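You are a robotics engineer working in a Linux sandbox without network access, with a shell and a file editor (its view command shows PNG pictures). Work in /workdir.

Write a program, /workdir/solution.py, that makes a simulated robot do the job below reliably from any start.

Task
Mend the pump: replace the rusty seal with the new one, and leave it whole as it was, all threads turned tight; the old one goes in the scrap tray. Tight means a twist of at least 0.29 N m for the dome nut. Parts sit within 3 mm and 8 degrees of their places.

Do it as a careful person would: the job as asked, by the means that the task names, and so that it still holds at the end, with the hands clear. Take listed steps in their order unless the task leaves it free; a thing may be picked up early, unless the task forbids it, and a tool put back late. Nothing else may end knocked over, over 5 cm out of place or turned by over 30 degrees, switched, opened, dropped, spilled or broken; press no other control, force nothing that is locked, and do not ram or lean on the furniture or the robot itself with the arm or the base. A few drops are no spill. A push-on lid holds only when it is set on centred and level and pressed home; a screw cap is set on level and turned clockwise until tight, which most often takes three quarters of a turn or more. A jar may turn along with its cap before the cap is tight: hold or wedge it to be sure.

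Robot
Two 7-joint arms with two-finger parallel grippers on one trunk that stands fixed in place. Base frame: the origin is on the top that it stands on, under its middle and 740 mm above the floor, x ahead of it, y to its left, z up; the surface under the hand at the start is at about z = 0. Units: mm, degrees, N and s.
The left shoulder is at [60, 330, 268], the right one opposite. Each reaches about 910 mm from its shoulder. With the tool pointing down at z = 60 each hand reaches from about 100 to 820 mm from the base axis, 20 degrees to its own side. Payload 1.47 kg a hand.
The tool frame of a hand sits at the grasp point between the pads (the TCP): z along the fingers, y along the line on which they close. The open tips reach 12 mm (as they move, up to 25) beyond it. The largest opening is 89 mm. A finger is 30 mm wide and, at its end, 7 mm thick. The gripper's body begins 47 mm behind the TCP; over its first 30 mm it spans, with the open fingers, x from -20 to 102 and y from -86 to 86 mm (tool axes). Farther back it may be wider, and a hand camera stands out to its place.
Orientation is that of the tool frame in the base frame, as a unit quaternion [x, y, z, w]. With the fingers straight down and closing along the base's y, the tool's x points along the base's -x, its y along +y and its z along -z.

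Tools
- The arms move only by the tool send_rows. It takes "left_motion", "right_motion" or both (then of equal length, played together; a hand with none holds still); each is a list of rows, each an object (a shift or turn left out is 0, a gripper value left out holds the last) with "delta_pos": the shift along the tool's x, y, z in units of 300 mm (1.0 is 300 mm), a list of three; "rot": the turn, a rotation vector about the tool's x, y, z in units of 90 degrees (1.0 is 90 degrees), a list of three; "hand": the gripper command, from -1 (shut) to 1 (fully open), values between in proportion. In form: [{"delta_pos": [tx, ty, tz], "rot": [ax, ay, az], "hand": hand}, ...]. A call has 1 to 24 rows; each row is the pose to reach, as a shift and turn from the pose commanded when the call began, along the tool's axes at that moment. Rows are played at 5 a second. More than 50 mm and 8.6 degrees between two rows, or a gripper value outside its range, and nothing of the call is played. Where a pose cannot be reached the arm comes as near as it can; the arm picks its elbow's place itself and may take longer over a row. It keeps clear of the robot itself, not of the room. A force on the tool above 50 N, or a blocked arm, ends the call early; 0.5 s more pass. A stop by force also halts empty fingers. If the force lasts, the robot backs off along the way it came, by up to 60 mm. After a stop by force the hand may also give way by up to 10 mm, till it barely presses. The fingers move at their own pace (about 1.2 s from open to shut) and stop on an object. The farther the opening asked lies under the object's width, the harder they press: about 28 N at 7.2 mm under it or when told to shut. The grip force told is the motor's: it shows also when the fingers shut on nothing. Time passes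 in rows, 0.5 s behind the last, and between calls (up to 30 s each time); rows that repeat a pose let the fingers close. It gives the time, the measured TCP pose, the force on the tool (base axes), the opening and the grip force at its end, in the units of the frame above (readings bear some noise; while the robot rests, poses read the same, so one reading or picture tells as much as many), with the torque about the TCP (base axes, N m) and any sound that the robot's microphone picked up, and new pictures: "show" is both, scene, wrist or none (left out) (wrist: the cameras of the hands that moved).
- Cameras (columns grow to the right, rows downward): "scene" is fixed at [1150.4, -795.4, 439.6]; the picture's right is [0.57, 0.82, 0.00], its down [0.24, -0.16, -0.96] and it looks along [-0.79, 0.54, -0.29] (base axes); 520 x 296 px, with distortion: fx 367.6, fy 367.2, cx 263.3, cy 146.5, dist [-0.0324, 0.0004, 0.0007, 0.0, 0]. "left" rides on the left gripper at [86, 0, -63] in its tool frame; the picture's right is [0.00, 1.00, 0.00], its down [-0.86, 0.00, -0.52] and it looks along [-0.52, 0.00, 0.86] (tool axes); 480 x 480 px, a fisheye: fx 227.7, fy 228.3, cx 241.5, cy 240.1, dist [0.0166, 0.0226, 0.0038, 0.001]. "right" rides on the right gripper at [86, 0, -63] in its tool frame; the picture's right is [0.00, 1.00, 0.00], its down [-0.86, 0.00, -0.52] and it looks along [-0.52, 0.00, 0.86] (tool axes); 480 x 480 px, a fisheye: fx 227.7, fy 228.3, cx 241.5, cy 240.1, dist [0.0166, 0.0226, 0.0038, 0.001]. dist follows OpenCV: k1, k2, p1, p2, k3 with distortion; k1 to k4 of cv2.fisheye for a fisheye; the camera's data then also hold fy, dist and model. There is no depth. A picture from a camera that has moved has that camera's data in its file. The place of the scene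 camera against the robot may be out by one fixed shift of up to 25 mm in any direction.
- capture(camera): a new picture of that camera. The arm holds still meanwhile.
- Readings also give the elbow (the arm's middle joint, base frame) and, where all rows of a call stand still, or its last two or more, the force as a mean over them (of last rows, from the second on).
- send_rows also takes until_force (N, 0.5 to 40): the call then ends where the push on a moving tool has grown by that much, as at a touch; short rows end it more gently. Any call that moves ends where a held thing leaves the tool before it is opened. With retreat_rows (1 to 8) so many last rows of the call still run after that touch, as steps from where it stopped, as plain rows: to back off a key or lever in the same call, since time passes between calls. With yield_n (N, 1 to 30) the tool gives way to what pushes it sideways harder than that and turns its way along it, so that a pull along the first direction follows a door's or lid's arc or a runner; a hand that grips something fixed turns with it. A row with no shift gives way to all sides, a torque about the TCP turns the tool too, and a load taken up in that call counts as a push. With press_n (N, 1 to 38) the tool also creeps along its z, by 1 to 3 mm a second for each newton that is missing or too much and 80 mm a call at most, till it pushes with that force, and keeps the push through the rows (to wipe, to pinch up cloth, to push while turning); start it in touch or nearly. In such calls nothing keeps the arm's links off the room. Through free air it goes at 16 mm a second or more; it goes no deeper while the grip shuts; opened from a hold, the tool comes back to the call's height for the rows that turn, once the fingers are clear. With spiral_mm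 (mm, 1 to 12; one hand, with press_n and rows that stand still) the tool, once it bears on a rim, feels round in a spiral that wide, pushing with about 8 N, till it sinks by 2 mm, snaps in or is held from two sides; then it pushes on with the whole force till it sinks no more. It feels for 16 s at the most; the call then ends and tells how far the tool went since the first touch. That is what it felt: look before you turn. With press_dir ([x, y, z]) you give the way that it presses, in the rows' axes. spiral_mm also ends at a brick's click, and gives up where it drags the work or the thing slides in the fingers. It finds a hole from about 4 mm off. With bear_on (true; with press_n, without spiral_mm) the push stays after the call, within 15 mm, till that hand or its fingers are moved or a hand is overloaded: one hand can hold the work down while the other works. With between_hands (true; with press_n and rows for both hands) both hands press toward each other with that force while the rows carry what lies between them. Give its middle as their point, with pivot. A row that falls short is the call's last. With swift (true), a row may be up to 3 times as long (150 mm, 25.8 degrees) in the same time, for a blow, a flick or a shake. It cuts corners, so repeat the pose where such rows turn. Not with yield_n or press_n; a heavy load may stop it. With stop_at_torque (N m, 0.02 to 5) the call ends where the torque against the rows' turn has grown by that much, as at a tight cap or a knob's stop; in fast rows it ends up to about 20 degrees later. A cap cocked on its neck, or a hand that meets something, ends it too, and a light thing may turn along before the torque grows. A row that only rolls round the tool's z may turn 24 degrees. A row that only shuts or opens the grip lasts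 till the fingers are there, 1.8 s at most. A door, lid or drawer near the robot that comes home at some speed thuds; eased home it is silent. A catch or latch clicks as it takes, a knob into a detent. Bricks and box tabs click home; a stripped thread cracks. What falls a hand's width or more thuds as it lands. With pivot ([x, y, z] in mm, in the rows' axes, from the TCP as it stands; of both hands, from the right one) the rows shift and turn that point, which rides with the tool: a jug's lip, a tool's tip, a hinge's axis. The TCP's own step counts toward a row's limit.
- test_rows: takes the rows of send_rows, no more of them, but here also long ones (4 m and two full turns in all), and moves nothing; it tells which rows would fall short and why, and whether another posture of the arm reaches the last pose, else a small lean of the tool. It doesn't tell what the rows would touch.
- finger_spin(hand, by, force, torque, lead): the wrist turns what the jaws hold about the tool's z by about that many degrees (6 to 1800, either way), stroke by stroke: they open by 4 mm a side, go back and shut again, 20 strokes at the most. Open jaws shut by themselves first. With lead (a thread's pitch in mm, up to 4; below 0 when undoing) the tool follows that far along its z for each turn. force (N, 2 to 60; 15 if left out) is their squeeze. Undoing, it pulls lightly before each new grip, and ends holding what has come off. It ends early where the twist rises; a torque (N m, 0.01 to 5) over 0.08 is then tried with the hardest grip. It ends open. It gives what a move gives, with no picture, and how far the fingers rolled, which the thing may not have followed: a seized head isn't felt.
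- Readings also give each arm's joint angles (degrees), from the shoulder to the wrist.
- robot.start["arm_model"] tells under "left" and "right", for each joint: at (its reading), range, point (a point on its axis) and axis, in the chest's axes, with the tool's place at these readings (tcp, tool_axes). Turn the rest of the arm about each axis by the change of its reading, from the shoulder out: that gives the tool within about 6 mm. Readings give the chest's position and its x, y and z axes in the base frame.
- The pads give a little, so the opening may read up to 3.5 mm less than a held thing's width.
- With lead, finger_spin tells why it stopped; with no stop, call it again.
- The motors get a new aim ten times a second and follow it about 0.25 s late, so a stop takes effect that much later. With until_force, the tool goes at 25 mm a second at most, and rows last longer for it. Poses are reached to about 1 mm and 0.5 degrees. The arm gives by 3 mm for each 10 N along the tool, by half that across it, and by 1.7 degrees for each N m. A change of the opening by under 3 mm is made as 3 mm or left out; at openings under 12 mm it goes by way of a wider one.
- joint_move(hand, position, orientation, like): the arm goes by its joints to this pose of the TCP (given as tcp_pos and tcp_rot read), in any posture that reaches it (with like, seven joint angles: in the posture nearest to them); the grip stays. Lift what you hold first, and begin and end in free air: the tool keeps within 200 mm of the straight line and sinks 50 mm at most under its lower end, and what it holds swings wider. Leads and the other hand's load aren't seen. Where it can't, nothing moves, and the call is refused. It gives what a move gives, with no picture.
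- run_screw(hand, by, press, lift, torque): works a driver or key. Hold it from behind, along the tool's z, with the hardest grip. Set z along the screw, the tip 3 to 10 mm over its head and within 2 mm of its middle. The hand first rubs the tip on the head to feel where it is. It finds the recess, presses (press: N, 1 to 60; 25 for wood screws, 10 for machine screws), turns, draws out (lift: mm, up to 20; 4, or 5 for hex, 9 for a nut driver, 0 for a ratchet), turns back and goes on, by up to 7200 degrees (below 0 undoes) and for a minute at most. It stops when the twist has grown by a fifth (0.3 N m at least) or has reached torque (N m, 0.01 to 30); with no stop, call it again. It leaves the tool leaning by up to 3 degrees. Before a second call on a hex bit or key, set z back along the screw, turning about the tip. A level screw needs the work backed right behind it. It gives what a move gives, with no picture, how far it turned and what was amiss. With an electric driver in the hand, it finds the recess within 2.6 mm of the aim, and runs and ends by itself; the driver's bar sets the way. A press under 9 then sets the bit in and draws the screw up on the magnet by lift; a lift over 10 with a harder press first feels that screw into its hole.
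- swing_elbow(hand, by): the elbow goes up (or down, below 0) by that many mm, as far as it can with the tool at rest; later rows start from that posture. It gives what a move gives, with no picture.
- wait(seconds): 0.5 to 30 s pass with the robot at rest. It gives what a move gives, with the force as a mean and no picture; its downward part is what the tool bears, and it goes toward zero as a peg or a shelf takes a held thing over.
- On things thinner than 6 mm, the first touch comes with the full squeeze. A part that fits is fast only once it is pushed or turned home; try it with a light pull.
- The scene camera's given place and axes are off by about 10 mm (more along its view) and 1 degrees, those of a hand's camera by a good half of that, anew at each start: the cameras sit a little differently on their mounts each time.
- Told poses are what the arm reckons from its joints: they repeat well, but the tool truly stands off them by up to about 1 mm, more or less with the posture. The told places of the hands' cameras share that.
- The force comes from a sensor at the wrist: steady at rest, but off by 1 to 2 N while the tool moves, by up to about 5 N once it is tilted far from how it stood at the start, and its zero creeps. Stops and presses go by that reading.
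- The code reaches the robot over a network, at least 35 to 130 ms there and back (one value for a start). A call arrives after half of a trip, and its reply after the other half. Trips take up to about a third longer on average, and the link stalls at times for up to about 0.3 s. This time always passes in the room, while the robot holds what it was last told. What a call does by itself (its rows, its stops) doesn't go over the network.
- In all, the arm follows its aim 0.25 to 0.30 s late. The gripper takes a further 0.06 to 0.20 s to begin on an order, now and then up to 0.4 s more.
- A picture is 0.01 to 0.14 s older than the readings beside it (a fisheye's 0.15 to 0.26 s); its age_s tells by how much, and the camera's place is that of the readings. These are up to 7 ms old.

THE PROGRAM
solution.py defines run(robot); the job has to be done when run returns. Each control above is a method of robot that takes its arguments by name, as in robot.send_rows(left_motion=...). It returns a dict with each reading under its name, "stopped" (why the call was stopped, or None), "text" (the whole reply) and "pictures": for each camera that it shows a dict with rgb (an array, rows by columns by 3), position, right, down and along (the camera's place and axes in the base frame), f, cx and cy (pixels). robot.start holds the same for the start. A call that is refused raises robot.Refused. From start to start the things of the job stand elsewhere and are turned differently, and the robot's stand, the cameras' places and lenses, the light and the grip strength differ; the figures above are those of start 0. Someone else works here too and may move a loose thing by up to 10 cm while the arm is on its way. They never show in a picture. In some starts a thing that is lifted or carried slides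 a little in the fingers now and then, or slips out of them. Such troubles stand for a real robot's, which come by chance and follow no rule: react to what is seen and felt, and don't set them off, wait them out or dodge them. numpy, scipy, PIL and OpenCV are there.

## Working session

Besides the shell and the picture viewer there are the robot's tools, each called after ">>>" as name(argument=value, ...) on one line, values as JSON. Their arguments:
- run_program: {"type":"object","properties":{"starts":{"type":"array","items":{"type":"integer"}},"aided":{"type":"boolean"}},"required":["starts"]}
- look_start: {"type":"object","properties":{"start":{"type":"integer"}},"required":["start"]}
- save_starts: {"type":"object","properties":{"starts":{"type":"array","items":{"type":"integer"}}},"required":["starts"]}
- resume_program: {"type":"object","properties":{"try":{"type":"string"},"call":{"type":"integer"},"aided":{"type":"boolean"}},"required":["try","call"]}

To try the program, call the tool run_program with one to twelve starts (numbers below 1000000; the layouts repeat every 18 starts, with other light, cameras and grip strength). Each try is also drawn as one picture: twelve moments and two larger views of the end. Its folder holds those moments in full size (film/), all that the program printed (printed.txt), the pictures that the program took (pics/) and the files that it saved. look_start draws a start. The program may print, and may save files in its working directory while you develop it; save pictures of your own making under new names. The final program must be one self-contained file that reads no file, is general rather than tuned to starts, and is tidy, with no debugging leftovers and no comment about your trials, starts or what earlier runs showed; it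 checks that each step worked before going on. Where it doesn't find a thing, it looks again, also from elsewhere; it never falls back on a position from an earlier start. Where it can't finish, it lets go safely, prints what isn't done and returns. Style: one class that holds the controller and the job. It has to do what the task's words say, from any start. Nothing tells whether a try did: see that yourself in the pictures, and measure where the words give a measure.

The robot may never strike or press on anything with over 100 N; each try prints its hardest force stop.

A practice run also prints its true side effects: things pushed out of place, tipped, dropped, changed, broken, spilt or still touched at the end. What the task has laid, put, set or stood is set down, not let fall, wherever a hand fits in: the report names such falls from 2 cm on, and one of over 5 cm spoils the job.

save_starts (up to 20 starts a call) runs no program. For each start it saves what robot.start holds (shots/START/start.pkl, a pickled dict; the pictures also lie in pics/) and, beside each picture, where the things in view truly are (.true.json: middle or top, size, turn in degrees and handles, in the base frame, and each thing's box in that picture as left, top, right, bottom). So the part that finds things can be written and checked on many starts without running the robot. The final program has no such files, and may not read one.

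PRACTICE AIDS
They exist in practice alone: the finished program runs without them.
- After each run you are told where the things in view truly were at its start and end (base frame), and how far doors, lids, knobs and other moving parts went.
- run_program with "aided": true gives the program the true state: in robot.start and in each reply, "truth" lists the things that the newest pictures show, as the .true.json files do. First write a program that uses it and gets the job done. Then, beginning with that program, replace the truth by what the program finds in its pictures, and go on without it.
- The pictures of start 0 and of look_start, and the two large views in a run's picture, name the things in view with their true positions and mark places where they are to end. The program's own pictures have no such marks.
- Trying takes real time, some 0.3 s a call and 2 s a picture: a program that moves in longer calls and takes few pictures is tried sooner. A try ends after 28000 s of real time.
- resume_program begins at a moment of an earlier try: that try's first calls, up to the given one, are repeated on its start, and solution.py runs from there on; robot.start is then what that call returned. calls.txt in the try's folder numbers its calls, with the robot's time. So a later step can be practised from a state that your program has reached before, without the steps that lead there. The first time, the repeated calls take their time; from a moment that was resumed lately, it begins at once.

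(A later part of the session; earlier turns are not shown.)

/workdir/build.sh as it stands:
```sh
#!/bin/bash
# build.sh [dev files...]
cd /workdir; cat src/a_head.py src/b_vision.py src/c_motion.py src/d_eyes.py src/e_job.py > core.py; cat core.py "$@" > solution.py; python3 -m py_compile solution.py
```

View /workdir/runs/043_start39/film.png

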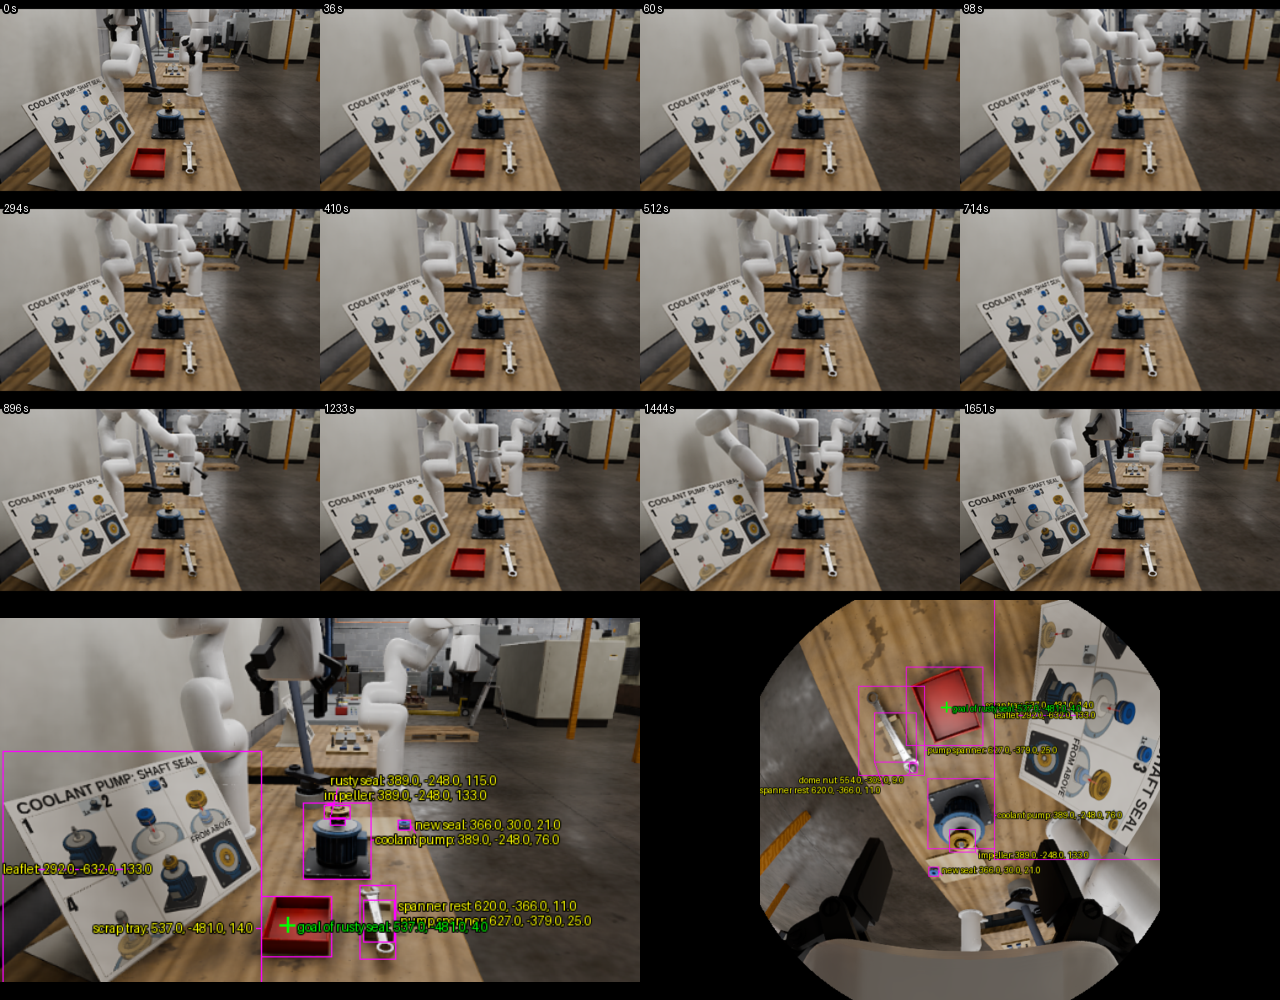

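View /workdir/runs/043_start64/film.png

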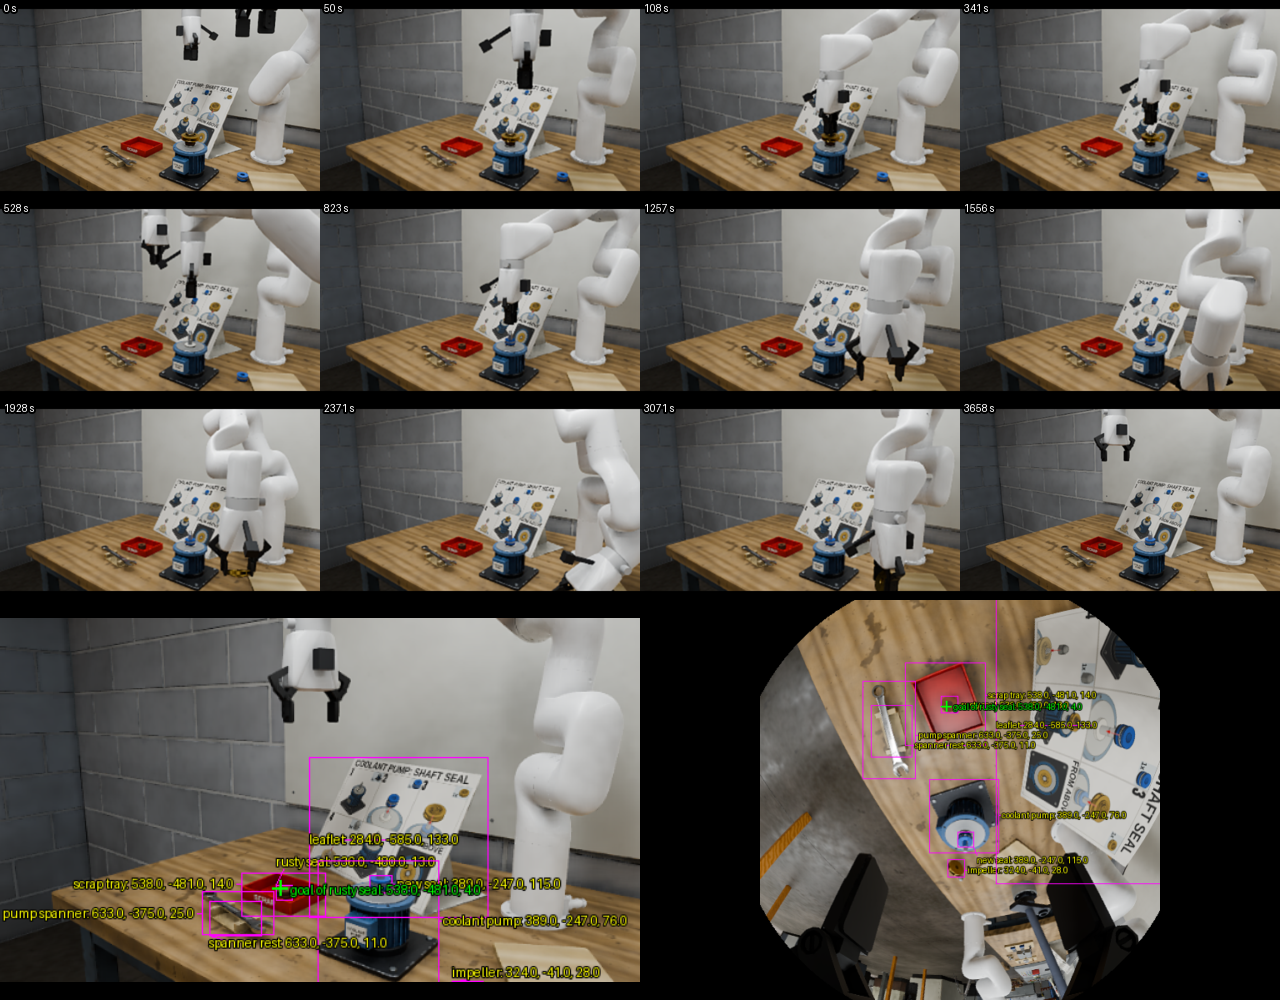

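```bash
cd /workdir; ls runs/043_start39 runs/043_start39/pics | head -150 | tr '\n' ' '; echo; head -c 3000 runs/043_start39/calls.txt; cat runs/043_start39/printed.txt | head -30; cat tr.sh; ls dev
```

```text
runs/043_start39: calls.txt film film.png pics printed.txt solution.py  runs/043_start39/pics: 000_left.json 000_left.png 000_right.json 000_right.png 000_scene.json 000_scene.png 011_right.json 011_right.png 015_right.json 015_right.png 019_right.json 019_right.png 023_right.json 023_right.png 027_right.json 027_right.png 031_right.json 031_right.png 104_right.json 104_right.png 108_right.json 108_right.png 111_right.json 111_right.png 114_right.json 114_right.png 118_right.json 118_right.png 121_right.json 121_right.png 124_right.json 124_right.png 128_right.json 128_right.png 156_right.json 156_right.png 160_right.json 160_right.png 165_right.json 165_right.png 170_right.json 170_right.png 174_right.json 174_right.png 178_right.json 178_right.png 183_right.json 183_right.png 186_right.json 186_right.png 189_right.json 189_right.png 192_right.json 192_right.png 222_right.json 222_right.png 225_right.json 225_right.png 229_right.json 229_right.png 232_right.json 232_right.png 236_right.json 236_right.png 239_right.json 239_right.png 244_left.json 244_left.png 247_left.json 247_left.png 251_left.json 251_left.png 254_left.json 254_left.png 258_left.json 258_left.png 262_left.json 262_left.png 290_right.json 290_right.png 293_right.json 293_right.png 297_right.json 297_right.png 300_right.json 300_right.png 303_right.json 303_right.png 306_right.json 306_right.png 309_right.json 309_right.png 312_right.json 312_right.png 326_right.json 326_right.png 329_right.json 329_right.png 332_right.json 332_right.png 336_right.json 336_right.png 340_right.json 340_right.png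 343_right.json 343_right.png 348_left.json 348_left.png 351_left.json 351_left.png 358_right.json 358_right.png 362_right.json 362_right.png 378_right.json 378_right.png 381_right.json 381_right.png 384_right.json 384_right.png 387_right.json 387_right.png 391_right.json 391_right.png 394_right.json 394_right.png 398_right.json 398_right.png 401_right.json 401_right.png 405_right.json 405_right.png 409_right.json 409_right.png 425_right.json 425_right.png 428_right.json 428_right.png 431_right.json 431_right.png 434_right.json 
1 5.6 s send_rows
2 9.0 s send_rows
3 14.5 s send_rows
4 19.8 s send_rows
5 25.0 s send_rows
6 26.1 s send_rows
7 26.2 s capture
8 30.7 s send_rows
9 31.7 s send_rows
10 31.8 s capture
11 36.3 s send_rows
12 37.4 s send_rows
13 37.5 s capture
14 42.0 s send_rows
15 43.0 s send_rows
16 43.1 s capture
17 48.7 s send_rows
18 49.8 s send_rows
19 49.9 s capture
20 53.6 s send_rows
21 54.6 s send_rows
22 54.7 s capture
23 60.4 s send_rows
24 61.5 s send_rows
25 62.5 s send_rows
26 63.6 s send_rows
27 65.1 s send_rows
28 66.3 s send_rows
29 67.4 s send_rows
30 68.4 s send_rows
31 69.5 s send_rows
32 70.6 s send_rows
33 72.6 s send_rows
34 73.7 s send_rows
35 75.3 s send_rows
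36 76.8 s send_rows
37 79.1 s send_rows
38 80.7 s send_rows
39 82.2 s send_rows
40 86.1 s send_rows
41 87.5 s send_rows
42 88.6 s send_rows
43 90.0 s send_rows
44 92.3 s send_rows
45 94.0 s send_rows
46 95.1 s send_rows
47 96.1 s send_rows
48 97.2 s send_rows
49 98.3 s send_rows
50 99.3 s send_rows
51 100.4 s send_rows
52 101.5 s send_rows
53 102.6 s send_rows
54 154.8 s finger_spin
55 155.9 s send_rows
56 218.0 s finger_spin
57 219.1 s send_rows
58 278.1 s finger_spin
59 278.3 s test_rows
60 278.4 s test_rows
61 278.5 s test_rows
62 278.6 s test_rows
63 278.7 s test_rows
64 278.8 s test_rows
65 278.9 s test_rows
66 279.0 s test_rows
67 279.1 s test_rows
68 279.2 s test_rows
69 279.3 s test_rows
70 279.4 s test_rows
71 280.7 s send_rows
72 282.1 s swing_elbow
73 284.1 s send_rows
74 285.0 s send_rows
75 290.4 s send_rows
76 293.5 s send_rows
77 294.6 s send_rows
78 295.6 s send_rows
79 297.1 s send_rows
80 298.4 s send_rows
81 303.9 s send_rows
82 307.5 s send_rows
83 308.6 s send_rows
84 308.6 s capture
85 313.1 s send_rows
86 314.2 s send_rows
87 314.3 s capture
88 318.8 s send_rows
89 319.8 s send_rows
90 320.0 s capture
91 324.5 s send_rows
92 325.6 s send_rows
93 325.7 s capture
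94 331.0 s send_rows
95 332.0 s send_rows
96 332.1 s capture
97 335.9 s send_rows
98 337.0 s send_rows
99 337.1 s capture
100 342.5 s send_rows
101 343.6 s send_rows
102 343.6 s capture
103 348.1 s send_rows
104 349.2 s send_rows
105 349.3 s capture
106 353.9 s test_rows
107 354.0 s test_rows
108 356.3 s send_rows
109 357.4 s send_rows
110 359.7 s send_rows
111 363.1 s send_rows
112 364.1 s send_rows
113 365.1 s send_rows
114 366.1 s send_rows
115 367.7 s send_rows
116 370.0 s send_rows
117 371.0 s swing_elbow
118 371.8 s send_rows
119 372.8 s swing_elbow
120 374.8 s send_rows
121 375.9 s send_rows
122 377.0 s send_rows
123 378.0 s send_rows
124 379.1 s send_rows
125 380.1 s send_rows
126 381.6 s send_rows
127 382.9 s send_rows
128 383.9 s swing_elbow
129 386.6 s send_rows
130 387.8 s send_rows
131 387.9 s capture
132 388.9 s swing_elbow
133 393.4 s send_rows
134 394.4 s send_rows
135 394.5 s capture
136 395.6 s swing_elbow
137 401.0 s send_rows
138 402.9 s send_rows
139 404.1 s send_rows
140 404.2 s capture
141 405.3 s swing_elbow
142 409.8 s send_rows
143 410.8 s send_rows
144 410.9 s capture
145 412.Setback: stopped in row 8 (right hand): the held thing left the tool; the commanded pose is now the measured one
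Setback: the fingers came down on something at the dome nut
Setback: the jaws shut to 0 mm, not on the dome nut
Setback: the jaws shut to 0 mm, not on the dome nut
Setback: the dome nut is not in sight
Setback: the dome nut is not in sight
Setback: the dome nut is not in sight
Setback: the dome nut is not in sight
Setback: the jaws shut to 0 mm, not on the dome nut
Setback: the dome nut is not in sight
Setback: the dome nut is not in sight
Setback: the dome nut is not in sight
Setback: the jaws shut to 0 mm, not on the dome nut
Setback: the jaws shut to 0 mm, not on the dome nut
Not done: take off the dome nut, take off the impeller, scrap the rusty seal, fit the new seal, fit the impeller, screw the dome nut tight
#!/bin/bash
# tr.sh run from to
awk -v a=$2 -v b=$3 '$1+0>=a && $1+0<=b' runs/$1/trace.txt | sed 's/send_r //' | cut -c1-${4:-110}
aid1.py
base.py
box0.py
cache.py
cache_018_start0.pkl
cache_018_start2.pkl
cache_018_start7.pkl
cache_019_start0.pkl
cache_025_start7.pkl
cache_026_start10.pkl
cache_026_start12.pkl
cache_026_start13.pkl
cache_026_start14.pkl
cache_026_start4.pkl
cache_026_start5.pkl
cache_029_start4.pkl
cal0.py
col0.py
col1.py
data.py
e1.py
e10.py
e11.py
e12.py
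e13.py
e2.py
e3.py
e4.py
e5.py
e6.py
e7.py
e8.py
e9.py
ed.py
fit2.py
log.py
map0.py
mounts.pkl
nutdata.py
off.py
p1.py
p2.py
s1.py
s2.py
s3.py
s4.py
s5.py
s6.py
s7.py
scen.py
t1.py
t2.py
t3.py
t4.py
t5.py
t6.py
t7.py
t8.py
tr.py
x1.py
zoom.py
```

```bash
cd /workdir && cp solution.py old/solution_run043.py && ./build.sh dev/log.py
```

```text
(no output)
```

>>> run_program(starts=[39,64,56,59], aided=true)

```text
start 39: the program ran to its end; ended at 2118 s after 1080 calls; force stops 0; side effects: none; picture: runs/044_start39/film.png
truly, at the start (base frame, mm): new seal middle [366.0, 30.0, 21.0], turned -177.0 degrees; impeller middle [389.0, -247.0, 133.0], turned 135.0 degrees; dome nut middle [389.0, -247.0, 152.0], turned 135.0 degrees; rusty seal middle [389.0, -247.0, 115.0], turned 135.0 degrees; scrap tray top [537.0, -481.0, 4.0], turned 135.0 degrees; spares board middle [294.0, -24.0, 6.0], turned 138.0 degrees; coolant pump middle [389.0, -247.0, 76.0], turned 135.0 degrees; leaflet middle [334.0, -604.0, 133.0], turned 123.0 degrees
truly, at the end (base frame, mm): new seal middle [389.0, -247.0, 115.0], turned 97.0 degrees; impeller middle [389.0, -247.0, 133.0], turned 135.0 degrees; dome nut middle [691.0, -687.0, 10.0], turned -20.0 degrees; rusty seal middle [538.0, -483.0, 13.0], turned 135.0 degrees; scrap tray top [538.0, -481.0, 4.0], turned 135.0 degrees; leaflet middle [323.0, -612.0, 133.0], turned 120.0 degrees; scrap tray middle [538.0, -481.0, 14.0], turned 135.0 degrees; pump spanner middle [620.0, -366.0, 25.0], turned 134.0 degrees; coolant pump middle [389.0, -247.0, 76.0], turned 135.0 degrees; spanner rest middle [620.0, -366.0, 11.0], turned 134.0 degrees
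 [ 0.  0. -1.] ([691.0, -687.0, 10.0], -20.0, 0)
696 t1381 reach dome nut [ 321.9 -235.3   18. ] 155 35.0
Setback: the jaws shut to 0 mm, not on the dome nut
Setback: the dome nut is not in sight
Setback: the dome nut is not in sight
   ! 830 right hand out of reach, approached as far as the arm can: row 8 (row 8: the arm would meet the robot's body; 
   ! 834 right hand out of reach, approached as far as the arm can: row 6 (row 6: the arm would meet the robot's body; 
Setback: the dome nut is not in sight
   ! 838 right hand out of reach, approached as far as the arm can: row 1 (row 1: the arm would meet the robot's body; 
   ! 875 right hand out of reach, approached as far as the arm can: row 8 (row 8: the arm would meet the robot's body; 
   ! 879 right hand out of reach, approached as far as the arm can: row 6 (row 6: the arm would meet the robot's body; 
Setback: the dome nut is not in sight
   ! 883 right hand out of reach, approached as far as the arm can: row 1 (row 1: the arm would meet the robot's body; 
   ! 920 left hand out of reach, approached as far as the arm can: row 11 (row 11: the arm would meet the other arm; sh
Setback: row 1 steps farther than a row can; nothing moved
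   ! 960 right hand out of reach, approached as far as the arm can: row 8 (row 8: the arm would meet the robot's body; 
   ! 964 right hand out of reach, approached as far as the arm can: row 7 (row 7: the arm would meet the robot's body; 
Setback: the dome nut is not in sight
   ! 968 right hand out of reach, approached as far as the arm can: row 1 (row 1: the arm would meet the robot's body; 
   ! 1005 right hand out of reach, approached as far as the arm can: row 8 (row 8: the arm would meet the robot's body; 
   ! 1009 right hand out of reach, approached as far as the arm can: row 7 (row 7: the arm would meet the robot's body; 
Setback: the dome nut is not in sight
   ! 1013 right hand out of reach, approached as far as the arm can: row 1 (row 1: the arm would meet the robot's body; 
   ! 1049 right hand out of reach, approached as far as the arm can: row 8 (row 8: the arm would meet the robot's body; 
   ! 1053 right hand out of reach, approached as far as the arm can: row 7 (row 7: the arm would meet the robot's body; 
Setback: the dome nut is not in sight
   ! 1057 right hand out of reach, approached as far as the arm can: row 1 (row 1: the arm would meet the robot's body; 
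Not done: screw the dome nut tight
elbow min -328 z 373 J3 172 t 2118.2 calls 1060 cpu 154

start 64: the program ran to its end; ended at 3756 s after 1877 calls; force stops 0; side effects: none; picture: runs/044_start64/film.png
truly, at the start (base frame, mm): new seal middle [230.0, -191.0, 9.0], turned -110.0 degrees; impeller middle [389.0, -247.0, 133.0], turned 135.0 degrees; dome nut middle [389.0, -247.0, 152.0], turned 135.0 degrees; rusty seal middle [389.0, -247.0, 115.0], turned 135.0 degrees; scrap tray top [537.0, -481.0, 4.0], turned 135.0 degrees; leaflet middle [294.0, -578.0, 133.0], turned 114.0 degrees; coolant pump middle [389.0, -247.0, 76.0], turned 135.0 degrees; scrap tray middle [537.0, -481.0, 14.0], turned 135.0 degrees
truly, at the end (base frame, mm): new seal middle [389.0, -247.0, 115.0], turned 10.0 degrees; impeller middle [320.0, -40.0, 29.0], turned 167.0 degrees; dome nut middle [275.0, 29.0, 10.0], turned -21.0 degrees; rusty seal middle [536.0, -481.0, 13.0], turned 135.0 degrees; scrap tray top [538.0, -481.0, 4.0], turned 135.0 degrees; leaflet middle [294.0, -581.0, 133.0], turned 111.0 degrees; scrap tray middle [538.0, -481.0, 14.0], turned 135.0 degrees; coolant pump middle [389.0, -247.0, 76.0], turned 135.0 degrees; pump spanner middle [633.0, -375.0, 25.0], turned 125.0 degrees; spanner rest middle [633.0, -375.0, 11.0], turned 125.0 degrees
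ing, up to 18 N
   ! 1673 the right upper arm leant on something, up to 18 N
   ! 1674 the right upper arm leant on something, up to 18 N
   ! 1691 right hand out of reach, approached as far as the arm can: row 23 (row 23: joint 6, 7 at its end (1 is at the  the right upper arm leant on something, up to 12 N
Setback: row 1 steps farther than a row can; nothing moved
   ! 1692 the right upper arm leant on something, up to 12 N
   ! 1693 the right upper arm leant on something, up to 19 N
   ! 1694 the right upper arm leant on something, up to 18 N
   ! 1695 the right upper arm leant on something, up to 18 N
   ! 1712 right hand out of reach, approached as far as the arm can: row 23 (row 23: joint 6, 7 at its end (1 is at the  the right upper arm leant on something, up to 10 N
Setback: row 1 steps farther than a row can; nothing moved
   ! 1713 the right upper arm leant on something, up to 9 N
   ! 1714 the right upper arm leant on something, up to 16 N
   ! 1715 the right upper arm leant on something, up to 14 N
   ! 1716 the right upper arm leant on something, up to 20 N
   ! 1732 right hand out of reach, approached as far as the arm can: row 23 (row 23: joint 6, 7 at its end (1 is at the  the right upper arm leant on something, up to 6 N
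Setback: row 1 steps farther than a row can; nothing moved
   ! 1733 the right upper arm leant on something, up to 5 N
   ! 1734 the right upper arm leant on something, up to 11 N
   ! 1735 the right upper arm leant on something, up to 10 N
   ! 1736 the right upper arm leant on something, up to 17 N
   ! 1755 right hand out of reach, approached as far as the arm can: row 23 (row 23: joint 6, 7 at its end (1 is at the 
Setback: row 1 steps farther than a row can; nothing moved
   ! 1757 the right upper arm leant on something, up to 9 N
   ! 1758 the right upper arm leant on something, up to 5 N
   ! 1759 the right upper arm leant on something, up to 7 N
   ! 1775 right hand out of reach, approached as far as the arm can: row 23 (row 23: joint 6, 7 at its end (1 is at the  the right upper arm leant on something, up to 5 N
Setback: row 1 steps farther than a row can; nothing moved
   ! 1777 the right upper arm leant on something, up to 5 N
   ! 1779 the right upper arm leant on something, up to 5 N
   ! 1780 right hand out of reach, approached as far as the arm can: row 3 (row 3: joint 5, 6 at its end (1 is at the sh
Not done: fit the impeller, screw the dome nut tight
elbow min -327 z 390 J3 168 t 3756.4 calls 1780 cpu 447

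start 56: the program ran to its end; ended at 1434 s after 716 calls; force stops 0; side effects: none; picture: runs/044_start56/film.png
truly, at the start (base frame, mm): new seal middle [186.0, -186.0, 21.0], turned 50.0 degrees; impeller middle [389.0, -247.0, 133.0], turned 135.0 degrees; dome nut middle [389.0, -247.0, 152.0], turned 135.0 degrees; rusty seal middle [389.0, -247.0, 115.0], turned 135.0 degrees; scrap tray top [537.0, -481.0, 4.0], turned 135.0 degrees; leaflet middle [300.0, -663.0, 133.0], turned 136.0 degrees; scrap tray middle [537.0, -481.0, 14.0], turned 135.0 degrees; coolant pump middle [389.0, -247.0, 76.0], turned 135.0 degrees; spares board middle [171.0, -170.0, 6.0], turned 139.0 degrees
truly, at the end (base frame, mm): new seal middle [389.0, -247.0, 115.0], turned 52.0 degrees; impeller middle [389.0, -247.0, 133.0], turned 134.0 degrees; dome nut middle [389.0, -247.0, 152.0], turned 41.0 degrees; rusty seal middle [537.0, -482.0, 13.0], turned 135.0 degrees; scrap tray top [538.0, -481.0, 4.0], turned 135.0 degrees; scrap tray middle [538.0, -481.0, 14.0], turned 135.0 degrees; coolant pump middle [389.0, -247.0, 76.0], turned 135.0 degrees; leaflet middle [300.0, -663.0, 133.0], turned 136.0 degrees; pump spanner middle [575.0, -218.0, 25.0], turned 118.0 degrees; spanner rest middle [575.0, -218.0, 11.0], turned 118.0 degrees
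24 t57 axis [ 389.3 -247.5] yaw 45.2 ([389.0, -247.0, 76.0], 135.0, 0) seal [ 184. -186.] tray [ 534.5 -474.5]
57 t107 wring 1 [0.07, -0.03, -0.0, 0.16, 0.05, 0.13, 0.09, 0.09] 17.3
223 t532 locate new seal left [ 187.  -186.5   21. ] [0. 0. 1.] ([186.0, -186.0, 21.0], 50.0, 0)
Setback: the jaws shut to 0 mm, not on the new seal
   ! 411 stopped in row 6 (right hand): the held thing left the tool; the commanded pose is now the measured one
Setback: stopped in row 6 (right hand): the held thing left the tool; the commanded pose is now the measured one
   ! 550 stopped in row 3 (right hand): the held thing left the tool; the commanded pose is now the measured one
707 t1424 tighten 0.37 calls 81 yaw 89
The pump is mended.
elbow min -298 z 418 J3 44 t 1433.7 calls 712 cpu 54

start 59: the program ran to its end; ended at 1304 s after 673 calls; force stops 0; side effects: none; picture: runs/044_start59/film.png
truly, at the start (base frame, mm): new seal middle [171.0, -171.0, 9.0], turned 151.0 degrees; impeller middle [389.0, -247.0, 133.0], turned 135.0 degrees; dome nut middle [389.0, -247.0, 152.0], turned 135.0 degrees; rusty seal middle [389.0, -247.0, 115.0], turned 135.0 degrees; scrap tray top [537.0, -481.0, 4.0], turned 135.0 degrees; coolant pump middle [389.0, -247.0, 76.0], turned 135.0 degrees; spares board middle [204.0, -60.0, 6.0], turned 104.0 degrees; leaflet middle [361.0, -630.0, 133.0], turned 144.0 degrees
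truly, at the end (base frame, mm): new seal middle [389.0, -247.0, 115.0], turned 123.0 degrees; impeller middle [389.0, -248.0, 133.0], turned 134.0 degrees; dome nut middle [389.0, -247.0, 152.0], turned 23.0 degrees; rusty seal middle [538.0, -480.0, 13.0], turned 135.0 degrees; scrap tray top [538.0, -481.0, 4.0], turned 135.0 degrees; leaflet middle [361.0, -630.0, 133.0], turned 144.0 degrees; scrap tray middle [538.0, -481.0, 14.0], turned 135.0 degrees; coolant pump middle [389.0, -247.0, 76.0], turned 135.0 degrees; pump spanner middle [640.0, -322.0, 25.0], turned 170.0 degrees; spanner rest middle [640.0, -322.0, 11.0], turned 170.0 degrees
23 t54 axis [ 388.4 -246.6] yaw 45.4 ([389.0, -247.0, 76.0], 135.0, 0) seal [ 176. -172.] tray [ 533.5 -474.5]
30 t66 proud dome nut -0.9 0.0
56 t101 wring 1 [0.1, 0.05, 0.17, 0.14, 0.18, -0.07, 0.05, 0.03] 17.1
   ! 64 heard: thud stopped in row 17 (right hand): the held thing left the tool; the commanded pose is now the measured one
Setback: stopped in row 17 (right hand): the held thing left the tool; the commanded pose is now the measured one
83 t311 locate dome nut right [ 510.  -336.5    6.5] [1.  0.2 0. ] ([510.0, -337.0, 9.0], -79.0, 90)
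83 t311 reach dome nut [ 500.2 -338.2    6.5] 190 -25.0
97 t338 set_down dome nut [ 676. -422.] 122 50.0
263 t583 locate new seal left [ 170.5 -170.     9. ] [0. 0. 1.] ([171.0, -171.0, 9.0], 151.0, 0)
263 t583 reach new seal [ 167.1 -166.3    9. ] 132 -25.0
274 t608 set_down new seal [194.  80.] 118 -25.0
   ! 395 stopped in row 10 (right hand): the held thing left the tool; the commanded pose is now the measured one
Setback: stopped in row 10 (right hand): the held thing left the tool; the commanded pose is now the measured one
495 t927 proud dome nut -5.9 0.0
650 t1294 tighten 0.36 calls 79 yaw 71
The pump is mended.
elbow min -298 z 399 J3 62 t 1304.1 calls 658 cpu 52
```

```bash
cd /workdir && head -c 9000 runs/044_start39/printed.txt
```

```text
22 t55 axis [ 388.5 -247.9] yaw 44.4 ([389.0, -247.0, 76.0], 135.0, 0) seal [366.  34.] tray [ 529.5 -477.5]
56 t106 wring 1 [0.16, 0.2, 0.3, 0.12, 0.16, 0.06, 0.12, 0.07] 17.2
   ! 225 stopped in row 1 (right hand): the held thing left the tool; the commanded pose is now the measured one
Setback: stopped in row 1 (right hand): the held thing left the tool; the commanded pose is now the measured one
   ! 226 stopped in row 2 (right hand): the held thing left the tool; the commanded pose is now the measured one
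239 t567 locate new seal right [369.2  48.5  14.3] [0.3 0.4 0.9] ([368.0, 49.0, 17.0], 168.0, 37)
239 t567 reach new seal [367.6  38.6  14.3] 261 -15.0
252 t595 set_down new seal [ 608. -232.] 140 -15.0
   ! 430 stopped in row 1 (right hand): the held thing left the tool; the commanded pose is now the measured one
   ! 438 stopped in row 2 (right hand): the held thing left the tool; the commanded pose is now the measured one
472 t916 reach dome nut [ 681.  -675.9   10. ] 131 35.0
Setback: the jaws shut to 0 mm, not on the dome nut
Setback: the dome nut is not in sight
Setback: the dome nut is not in sight
Setback: the dome nut is not in sight
Setback: the dome nut is not in sight
696 t1381 locate dome nut left [ 331.  -239.5   18. ] [ 0.  0. -1.] ([691.0, -687.0, 10.0], -20.0, 0)
696 t1381 reach dome nut [ 321.9 -235.3   18. ] 155 35.0
Setback: the jaws shut to 0 mm, not on the dome nut
Setback: the dome nut is not in sight
Setback: the dome nut is not in sight
   ! 830 right hand out of reach, approached as far as the arm can: row 8 (row 8: the arm would meet the robot's body; 
   ! 834 right hand out of reach, approached as far as the arm can: row 6 (row 6: the arm would meet the robot's body; 
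Setback: the dome nut is not in sight
   ! 838 right hand out of reach, approached as far as the arm can: row 1 (row 1: the arm would meet the robot's body; 
   ! 875 right hand out of reach, approached as far as the arm can: row 8 (row 8: the arm would meet the robot's body; 
   ! 879 right hand out of reach, approached as far as the arm can: row 6 (row 6: the arm would meet the robot's body; 
Setback: the dome nut is not in sight
   ! 883 right hand out of reach, approached as far as the arm can: row 1 (row 1: the arm would meet the robot's body; 
   ! 920 left hand out of reach, approached as far as the arm can: row 11 (row 11: the arm would meet the other arm; sh
Setback: row 1 steps farther than a row can; nothing moved
   ! 960 right hand out of reach, approached as far as the arm can: row 8 (row 8: the arm would meet the robot's body; 
   ! 964 right hand out of reach, approached as far as the arm can: row 7 (row 7: the arm would meet the robot's body; 
Setback: the dome nut is not in sight
   ! 968 right hand out of reach, approached as far as the arm can: row 1 (row 1: the arm would meet the robot's body; 
   ! 1005 right hand out of reach, approached as far as the arm can: row 8 (row 8: the arm would meet the robot's body; 
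   ! 1009 right hand out of reach, approached as far as the arm can: row 7 (row 7: the arm would meet the robot's body; 
Setback: the dome nut is not in sight
   ! 1013 right hand out of reach, approached as far as the arm can: row 1 (row 1: the arm would meet the robot's body; 
   ! 1049 right hand out of reach, approached as far as the arm can: row 8 (row 8: the arm would meet the robot's body; 
   ! 1053 right hand out of reach, approached as far as the arm can: row 7 (row 7: the arm would meet the robot's body; 
Setback: the dome nut is not in sight
   ! 1057 right hand out of reach, approached as far as the arm can: row 1 (row 1: the arm would meet the robot's body; 
Not done: screw the dome nut tight
elbow min -328 z 373 J3 172 t 2118.2 calls 1060 cpu 154
```

```bash
cd /workdir && cut -c1-170 runs/044_start64/printed.txt | grep -v "upper arm leant" | head -150
```

```text
23 t56 axis [ 388.3 -248.1] yaw 135.0 ([389.0, -247.0, 76.0], 135.0, 0) seal [ 232. -192.] tray [ 532. -477.]
31 t70 proud dome nut -1.0 0.0
63 t118 wring 1 [0.13, 0.25, 0.25, 0.3, 0.09, 0.06, 0.15, 0.09] 17.2
246 t559 locate new seal left [ 230. -190.    9.] [0. 0. 1.] ([230.0, -191.0, 9.0], -110.0, 0)
362 t748 locate impeller right [318.  -38.5   7. ] [ 0.  0. -1.] ([319.0, -37.0, 9.0], 178.0, 0)
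362 t748 reach impeller [308.7 -34.8   7. ] 158 -25.0
373 t779 set_down impeller [318. -38.] 259 62.0
   ! 377 the right forearm leant on something, up to 38 N stopped in row 9 (right hand): the arm was blocked (forearm on something outside); the commanded pose is now t
Setback: stopped in row 9 (right hand): the arm was blocked (forearm on something outside); the commanded pose is now the measured one
377 t792 set_down impeller [318. -38.] 259 62.0
404 t841 locate impeller right [316.  -35.5  33.2] [0.2 1.  0. ] ([316.0, -39.0, 29.0], -11.0, 90)
404 t841 reach impeller [314.3 -45.3  33.2] 260 -25.0
414 t867 set_down impeller [318. -38.] 179 50.0
432 t901 locate impeller right [302.5 -38.   11. ] [ 0.  0. -1.] ([304.0, -37.0, 9.0], -29.0, 180)
432 t901 reach impeller [292.5 -38.1  11. ] 180 -25.0
443 t931 set_down impeller [318. -38.] 259 62.0
462 t969 locate impeller right [317.5 -46.   33.2] [-0.2 -1.   0. ] ([319.0, -40.0, 29.0], -12.0, 90)
462 t969 reach impeller [315.8 -55.8  33.2] 260 -25.0
475 t1002 set_down impeller [318. -38.] 179 50.0
493 t1035 locate impeller right [309.5 -40.    7. ] [ 0.  0. -1.] ([310.0, -39.0, 9.0], -146.0, 0)
493 t1035 reach impeller [299.5 -39.9   7. ] 179 -25.0
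505 t1068 set_down impeller [318. -38.] 259 62.0
524 t1106 locate impeller right [319.5 -35.5  33.2] [0.2 1.  0. ] ([319.0, -39.0, 29.0], -12.0, 90)
524 t1106 reach impeller [317.8 -45.3  33.2] 260 -25.0
534 t1136 set_down impeller [318. -38.] 179 50.0
552 t1169 locate impeller right [305. -39.  11.] [ 0.  0. -1.] ([306.0, -38.0, 9.0], -31.0, 180)
552 t1169 reach impeller [295. -39.  11.] 180 -25.0
566 t1204 set_down impeller [318. -38.] 259 62.0
585 t1242 locate impeller right [319.5 -45.   39.2] [0.2 1.  0. ] ([318.0, -40.0, 29.0], -12.0, 90)
585 t1242 reach impeller [317.8 -54.8  39.2] 260 -25.0
595 t1271 set_down impeller [318. -38.] 179 50.0
Setback: could not stand the impeller in a clear place
622 t1318 locate impeller right [313.  -38.5   7. ] [ 0.  0. -1.] ([314.0, -37.0, 9.0], -151.0, 0)
622 t1318 reach impeller [303.2 -36.6   7. ] 169 -25.0
636 t1353 set_down impeller [318. -38.] 259 62.0
655 t1392 locate impeller right [322.5 -41.   41.2] [0.2 1.  0. ] ([319.0, -39.0, 29.0], -12.0, 90)
655 t1392 reach impeller [320.8 -50.8  41.2] 260 -25.0
668 t1425 set_down impeller [318. -38.] 179 50.0
686 t1458 locate impeller right [313.5 -40.   13. ] [ 0.  0. -1.] ([314.0, -39.0, 9.0], -33.0, 180)
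686 t1458 reach impeller [303.7 -38.1  13. ] 169 -25.0
700 t1493 set_down impeller [318. -38.] 259 62.0
722 t1536 locate impeller right [315.5 -44.   33.2] [-0.2 -1.   0. ] ([318.0, -37.0, 29.0], -11.0, 90)
722 t1536 reach impeller [313.8 -53.8  33.2] 260 -25.0
735 t1569 set_down impeller [318. -38.] 179 50.0
753 t1602 locate impeller right [309.5 -37.    7. ] [ 0.  0. -1.] ([310.0, -36.0, 9.0], -160.0, 0)
753 t1602 reach impeller [299.7 -35.2   7. ] 170 -25.0
764 t1634 set_down impeller [318. -38.] 259 62.0
   ! 768 the right forearm leant on something, up to 36 N stopped in row 9 (right hand): the arm was blocked (forearm on something outside); the commanded pose is now t
Setback: stopped in row 9 (right hand): the arm was blocked (forearm on something outside); the commanded pose is now the measured one
768 t1646 set_down impeller [318. -38.] 259 62.0
793 t1692 locate impeller right [319.  -36.   33.2] [0.2 1.  0. ] ([319.0, -40.0, 29.0], -11.0, 90)
793 t1692 reach impeller [317.3 -45.8  33.2] 260 -25.0
803 t1722 set_down impeller [318. -38.] 179 50.0
821 t1755 locate impeller right [305.  -37.5  11. ] [ 0.  0. -1.] ([308.0, -37.0, 22.0], -32.0, 165)
821 t1755 reach impeller [295.  -37.5  11. ] 180 -25.0
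833 t1787 set_down impeller [318. -38.] 259 62.0
852 t1826 locate impeller right [318.  -46.5  33.2] [-0.2 -1.   0. ] ([319.0, -40.0, 29.0], -12.0, 90)
852 t1826 reach impeller [316.3 -56.3  33.2] 260 -25.0
862 t1856 set_down impeller [318. -38.] 179 50.0
880 t1889 locate impeller right [309.5 -38.5   7. ] [ 0.  0. -1.] ([310.0, -38.0, 9.0], -151.0, 0)
880 t1889 reach impeller [299.7 -36.7   7. ] 169 -25.0
892 t1922 set_down impeller [318. -38.] 259 62.0
911 t1961 locate impeller right [322.5 -37.5  33.2] [0.2 1.  0. ] ([322.0, -41.0, 29.0], -12.0, 90)
911 t1961 reach impeller [320.8 -47.3  33.2] 260 -25.0
924 t1993 set_down impeller [318. -38.] 179 50.0
942 t2027 locate impeller right [305.5 -39.5  11. ] [ 0.  0. -1.] ([309.0, -39.0, 22.0], -32.0, 165)
942 t2027 reach impeller [295.5 -39.5  11. ] 180 -25.0
956 t2061 set_down impeller [318. -38.] 259 62.0
975 t2099 locate impeller right [317.5 -46.   33.2] [-0.2 -1.   0. ] ([319.0, -40.0, 29.0], -12.0, 90)
975 t2099 reach impeller [315.8 -55.8  33.2] 260 -25.0
988 t2132 set_down impeller [318. -38.] 179 50.0
Setback: could not stand the impeller in a clear place
1015 t2179 locate impeller right [309.  -39.5   7. ] [ 0.  0. -1.] ([310.0, -38.0, 9.0], -149.0, 0)
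1015 t2179 reach impeller [299.  -39.4   7. ] 179 -25.0
1026 t2210 set_down impeller [318. -38.] 259 62.0
1045 t2248 locate impeller right [324.5 -42.   41.2] [0.2 1.  0. ] ([320.0, -40.0, 29.0], -12.0, 90)
1045 t2248 reach impeller [322.8 -51.8  41.2] 260 -25.0
1055 t2278 set_down impeller [318. -38.] 179 50.0
1073 t2311 locate impeller right [312.5 -38.5  11. ] [ 0.  0. -1.] ([314.0, -38.0, 9.0], -31.0, 180)
1073 t2311 reach impeller [302.7 -36.6  11. ] 169 -25.0
1086 t2345 set_down impeller [318. -38.] 259 62.0
1105 t2384 locate impeller right [315.  -44.5  33.2] [-0.2 -1.   0. ] ([317.0, -38.0, 29.0], -11.0, 90)
1105 t2384 reach impeller [313.3 -54.3  33.2] 260 -25.0
1115 t2414 set_down impeller [318. -38.] 179 50.0
1133 t2447 locate impeller right [307. -39.   7.] [ 0.  0. -1.] ([308.0, -38.0, 9.0], -160.0, 0)
1133 t2447 reach impeller [297.  -38.9   7. ] 180 -25.0
1147 t2482 set_down impeller [318. -38.] 259 62.0
1166 t2520 locate impeller right [316.  -36.   33.2] [0.2 1.  0. ] ([315.0, -40.0, 29.0], -11.0, 90)
1166 t2520 reach impeller [314.3 -45.8  33.2] 260 -25.0
1177 t2550 set_down impeller [318. -38.] 179 50.0
1195 t2583 locate impeller right [302.5 -36.   11. ] [ 0.  0. -1.] ([310.0, -39.0, 21.0], -29.0, 165)
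1195 t2583 reach impeller [292.5 -36.1  11. ] 180 -25.0
1207 t2616 set_down impeller [318. -38.] 259 62.0
Setback: could not stand the impeller in a clear place
1233 t2665 locate impeller right [314.  -46.   33.2] [-0.2 -1.   0. ] ([316.0, -40.0, 29.0], -12.0, 90)
1233 t2665 reach impeller [315.7 -36.2  33.2] 80 -25.0
1244 t2700 set_down impeller [318. -38.] 179 50.0
1263 t2735 locate impeller right [302.  -37.5  11. ] [ 0.  0. -1.] ([308.0, -38.0, 19.0], 150.0, 165)
1263 t2735 reach impeller [292.  -37.6  11. ] 180 -25.0
1275 t2767 set_down impeller [318. -38.] 259 62.0
1294 t2806 locate impeller right [320.5 -44.5  37.2] [0.2 1.  0. ] ([319.0, -40.0, 29.0], 168.0, 90)
1294 t2806 reach impeller [318.8 -54.3  37.2] 260 -25.0
1305 t2836 set_down impeller [318. -38.] 179 50.0
1323 t2869 locate impeller right [312. -38.   7.] [ 0.  0. -1.] ([313.0, -37.0, 9.0], 29.0, 0)
1323 t2869 reach impeller [302.2 -36.1   7. ] 169 -25.0
1334 t2901 set_down impeller [318. -38.] 259 62.0
1353 t2939 locate impeller right [319.5 -35.5  33.2] [0.2 1.  0. ] ([319.0, -39.0, 29.0], 168.0, 90)
1353 t2939 reach impeller [317.8 -45.3  33.2] 260 -25.0
1364 t2970 set_down impeller [318. -38.] 179 50.0
1382 t3003 locate impeller right [298. -38.  11.] [ 0.  0. -1.] ([299.0, -37.0, 9.0], 161.0, 180)
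1382 t3003 reach impeller [288.  -38.1  11. ] 181 -25.0
1396 t3037 set_down impeller [318. -38.] 259 62.0
1415 t3075 locate impeller right [307.5 -45.5  31.2] [-0.2 -1.   0. ] ([308.0, -38.0, 28.0], -101.0, 90)
1415 t3075 reach impeller [305.8 -55.3  31.2] 260 -25.0
1428 t3108 set_down impeller [318. -38.] 179 50.0
Setback: could not stand the impeller in a clear place
1463 t3163 locate impeller right [308.5 -39.5   7. ] [ 0.  0. -1.] ([310.0, -38.0, 9.0], -1.0, 0)
1463 t3163 reach impeller [298.5 -39.4   7. ] 179 -25.0
1477 t3197 set_down impeller [318. -38.] 259 62.0
1496 t3236 locate impeller right [318.5 -36.5  33.2] [0.2 1.  0. ] ([318.0, -40.0, 29.0], -102.0, 90)
1496 t3236 reach impeller [316.8 -46.3  33.2] 260 -25.0
1509 t3268 set_down impeller [318. -38.] 179 50.0
1527 t3301 locate impeller right [305. -39.  11.] [ 0.  0. -1.] ([308.0, -37.0, 22.0], 179.0, 165)
1527 t3301 reach impeller [295. -39.  11.] 180 -25.0
1541 t3336 set_down impeller [318. -38.] 259 62.0
1560 t3374 locate impeller right [322.  -45.5  39.2] [0.2 1.  0. ] ([318.0, -40.0, 29.0], 169.0, 90)
1560 t3374 reach impeller [320.3 -55.3  39.2] 260 -25.0
1573 t3407 set_down impeller [318. -38.] 179 50.0
1591 t3440 locate impeller right [312.5 -39.5   7. ] [ 0.  0. -1.] ([313.0, -38.0, 9.0], -2.0, 0)
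1591 t3440 reach impeller [302.7 -37.6   7. ] 169 -25.0
1605 t3475 set_down impeller [318. -38.] 259 62.0
Setback: stopped in row 11 (right hand): the arm was blocked (upper arm on something outside); the commanded pose is now the measured one
Setback: row 1 steps farther than a row can; nothing moved
Setback: row 1 steps farther than a row can; nothing moved
Setback: row 1 steps farther than a row can; nothing moved
Setback: row 1 steps farther than a row can; nothing moved
Setback: row 1 steps farther than a row can; nothing moved
   ! 1755 right hand out of reach, approached as far as the arm can: row 23 (row 23: joint 6, 7 at its end (1 is at the 
Setback: row 1 steps farther than a row can; nothing moved
Setback: row 1 steps farther than a row can; nothing moved
   ! 1780 right hand out of reach, approached as far as the arm can: row 3 (row 3: joint 5, 6 at its end (1 is at the sh
Not done: fit the impeller, screw the dome nut tight
elbow min -327 z 390 J3 168 t 3756.4 calls 1780 cpu 447
```

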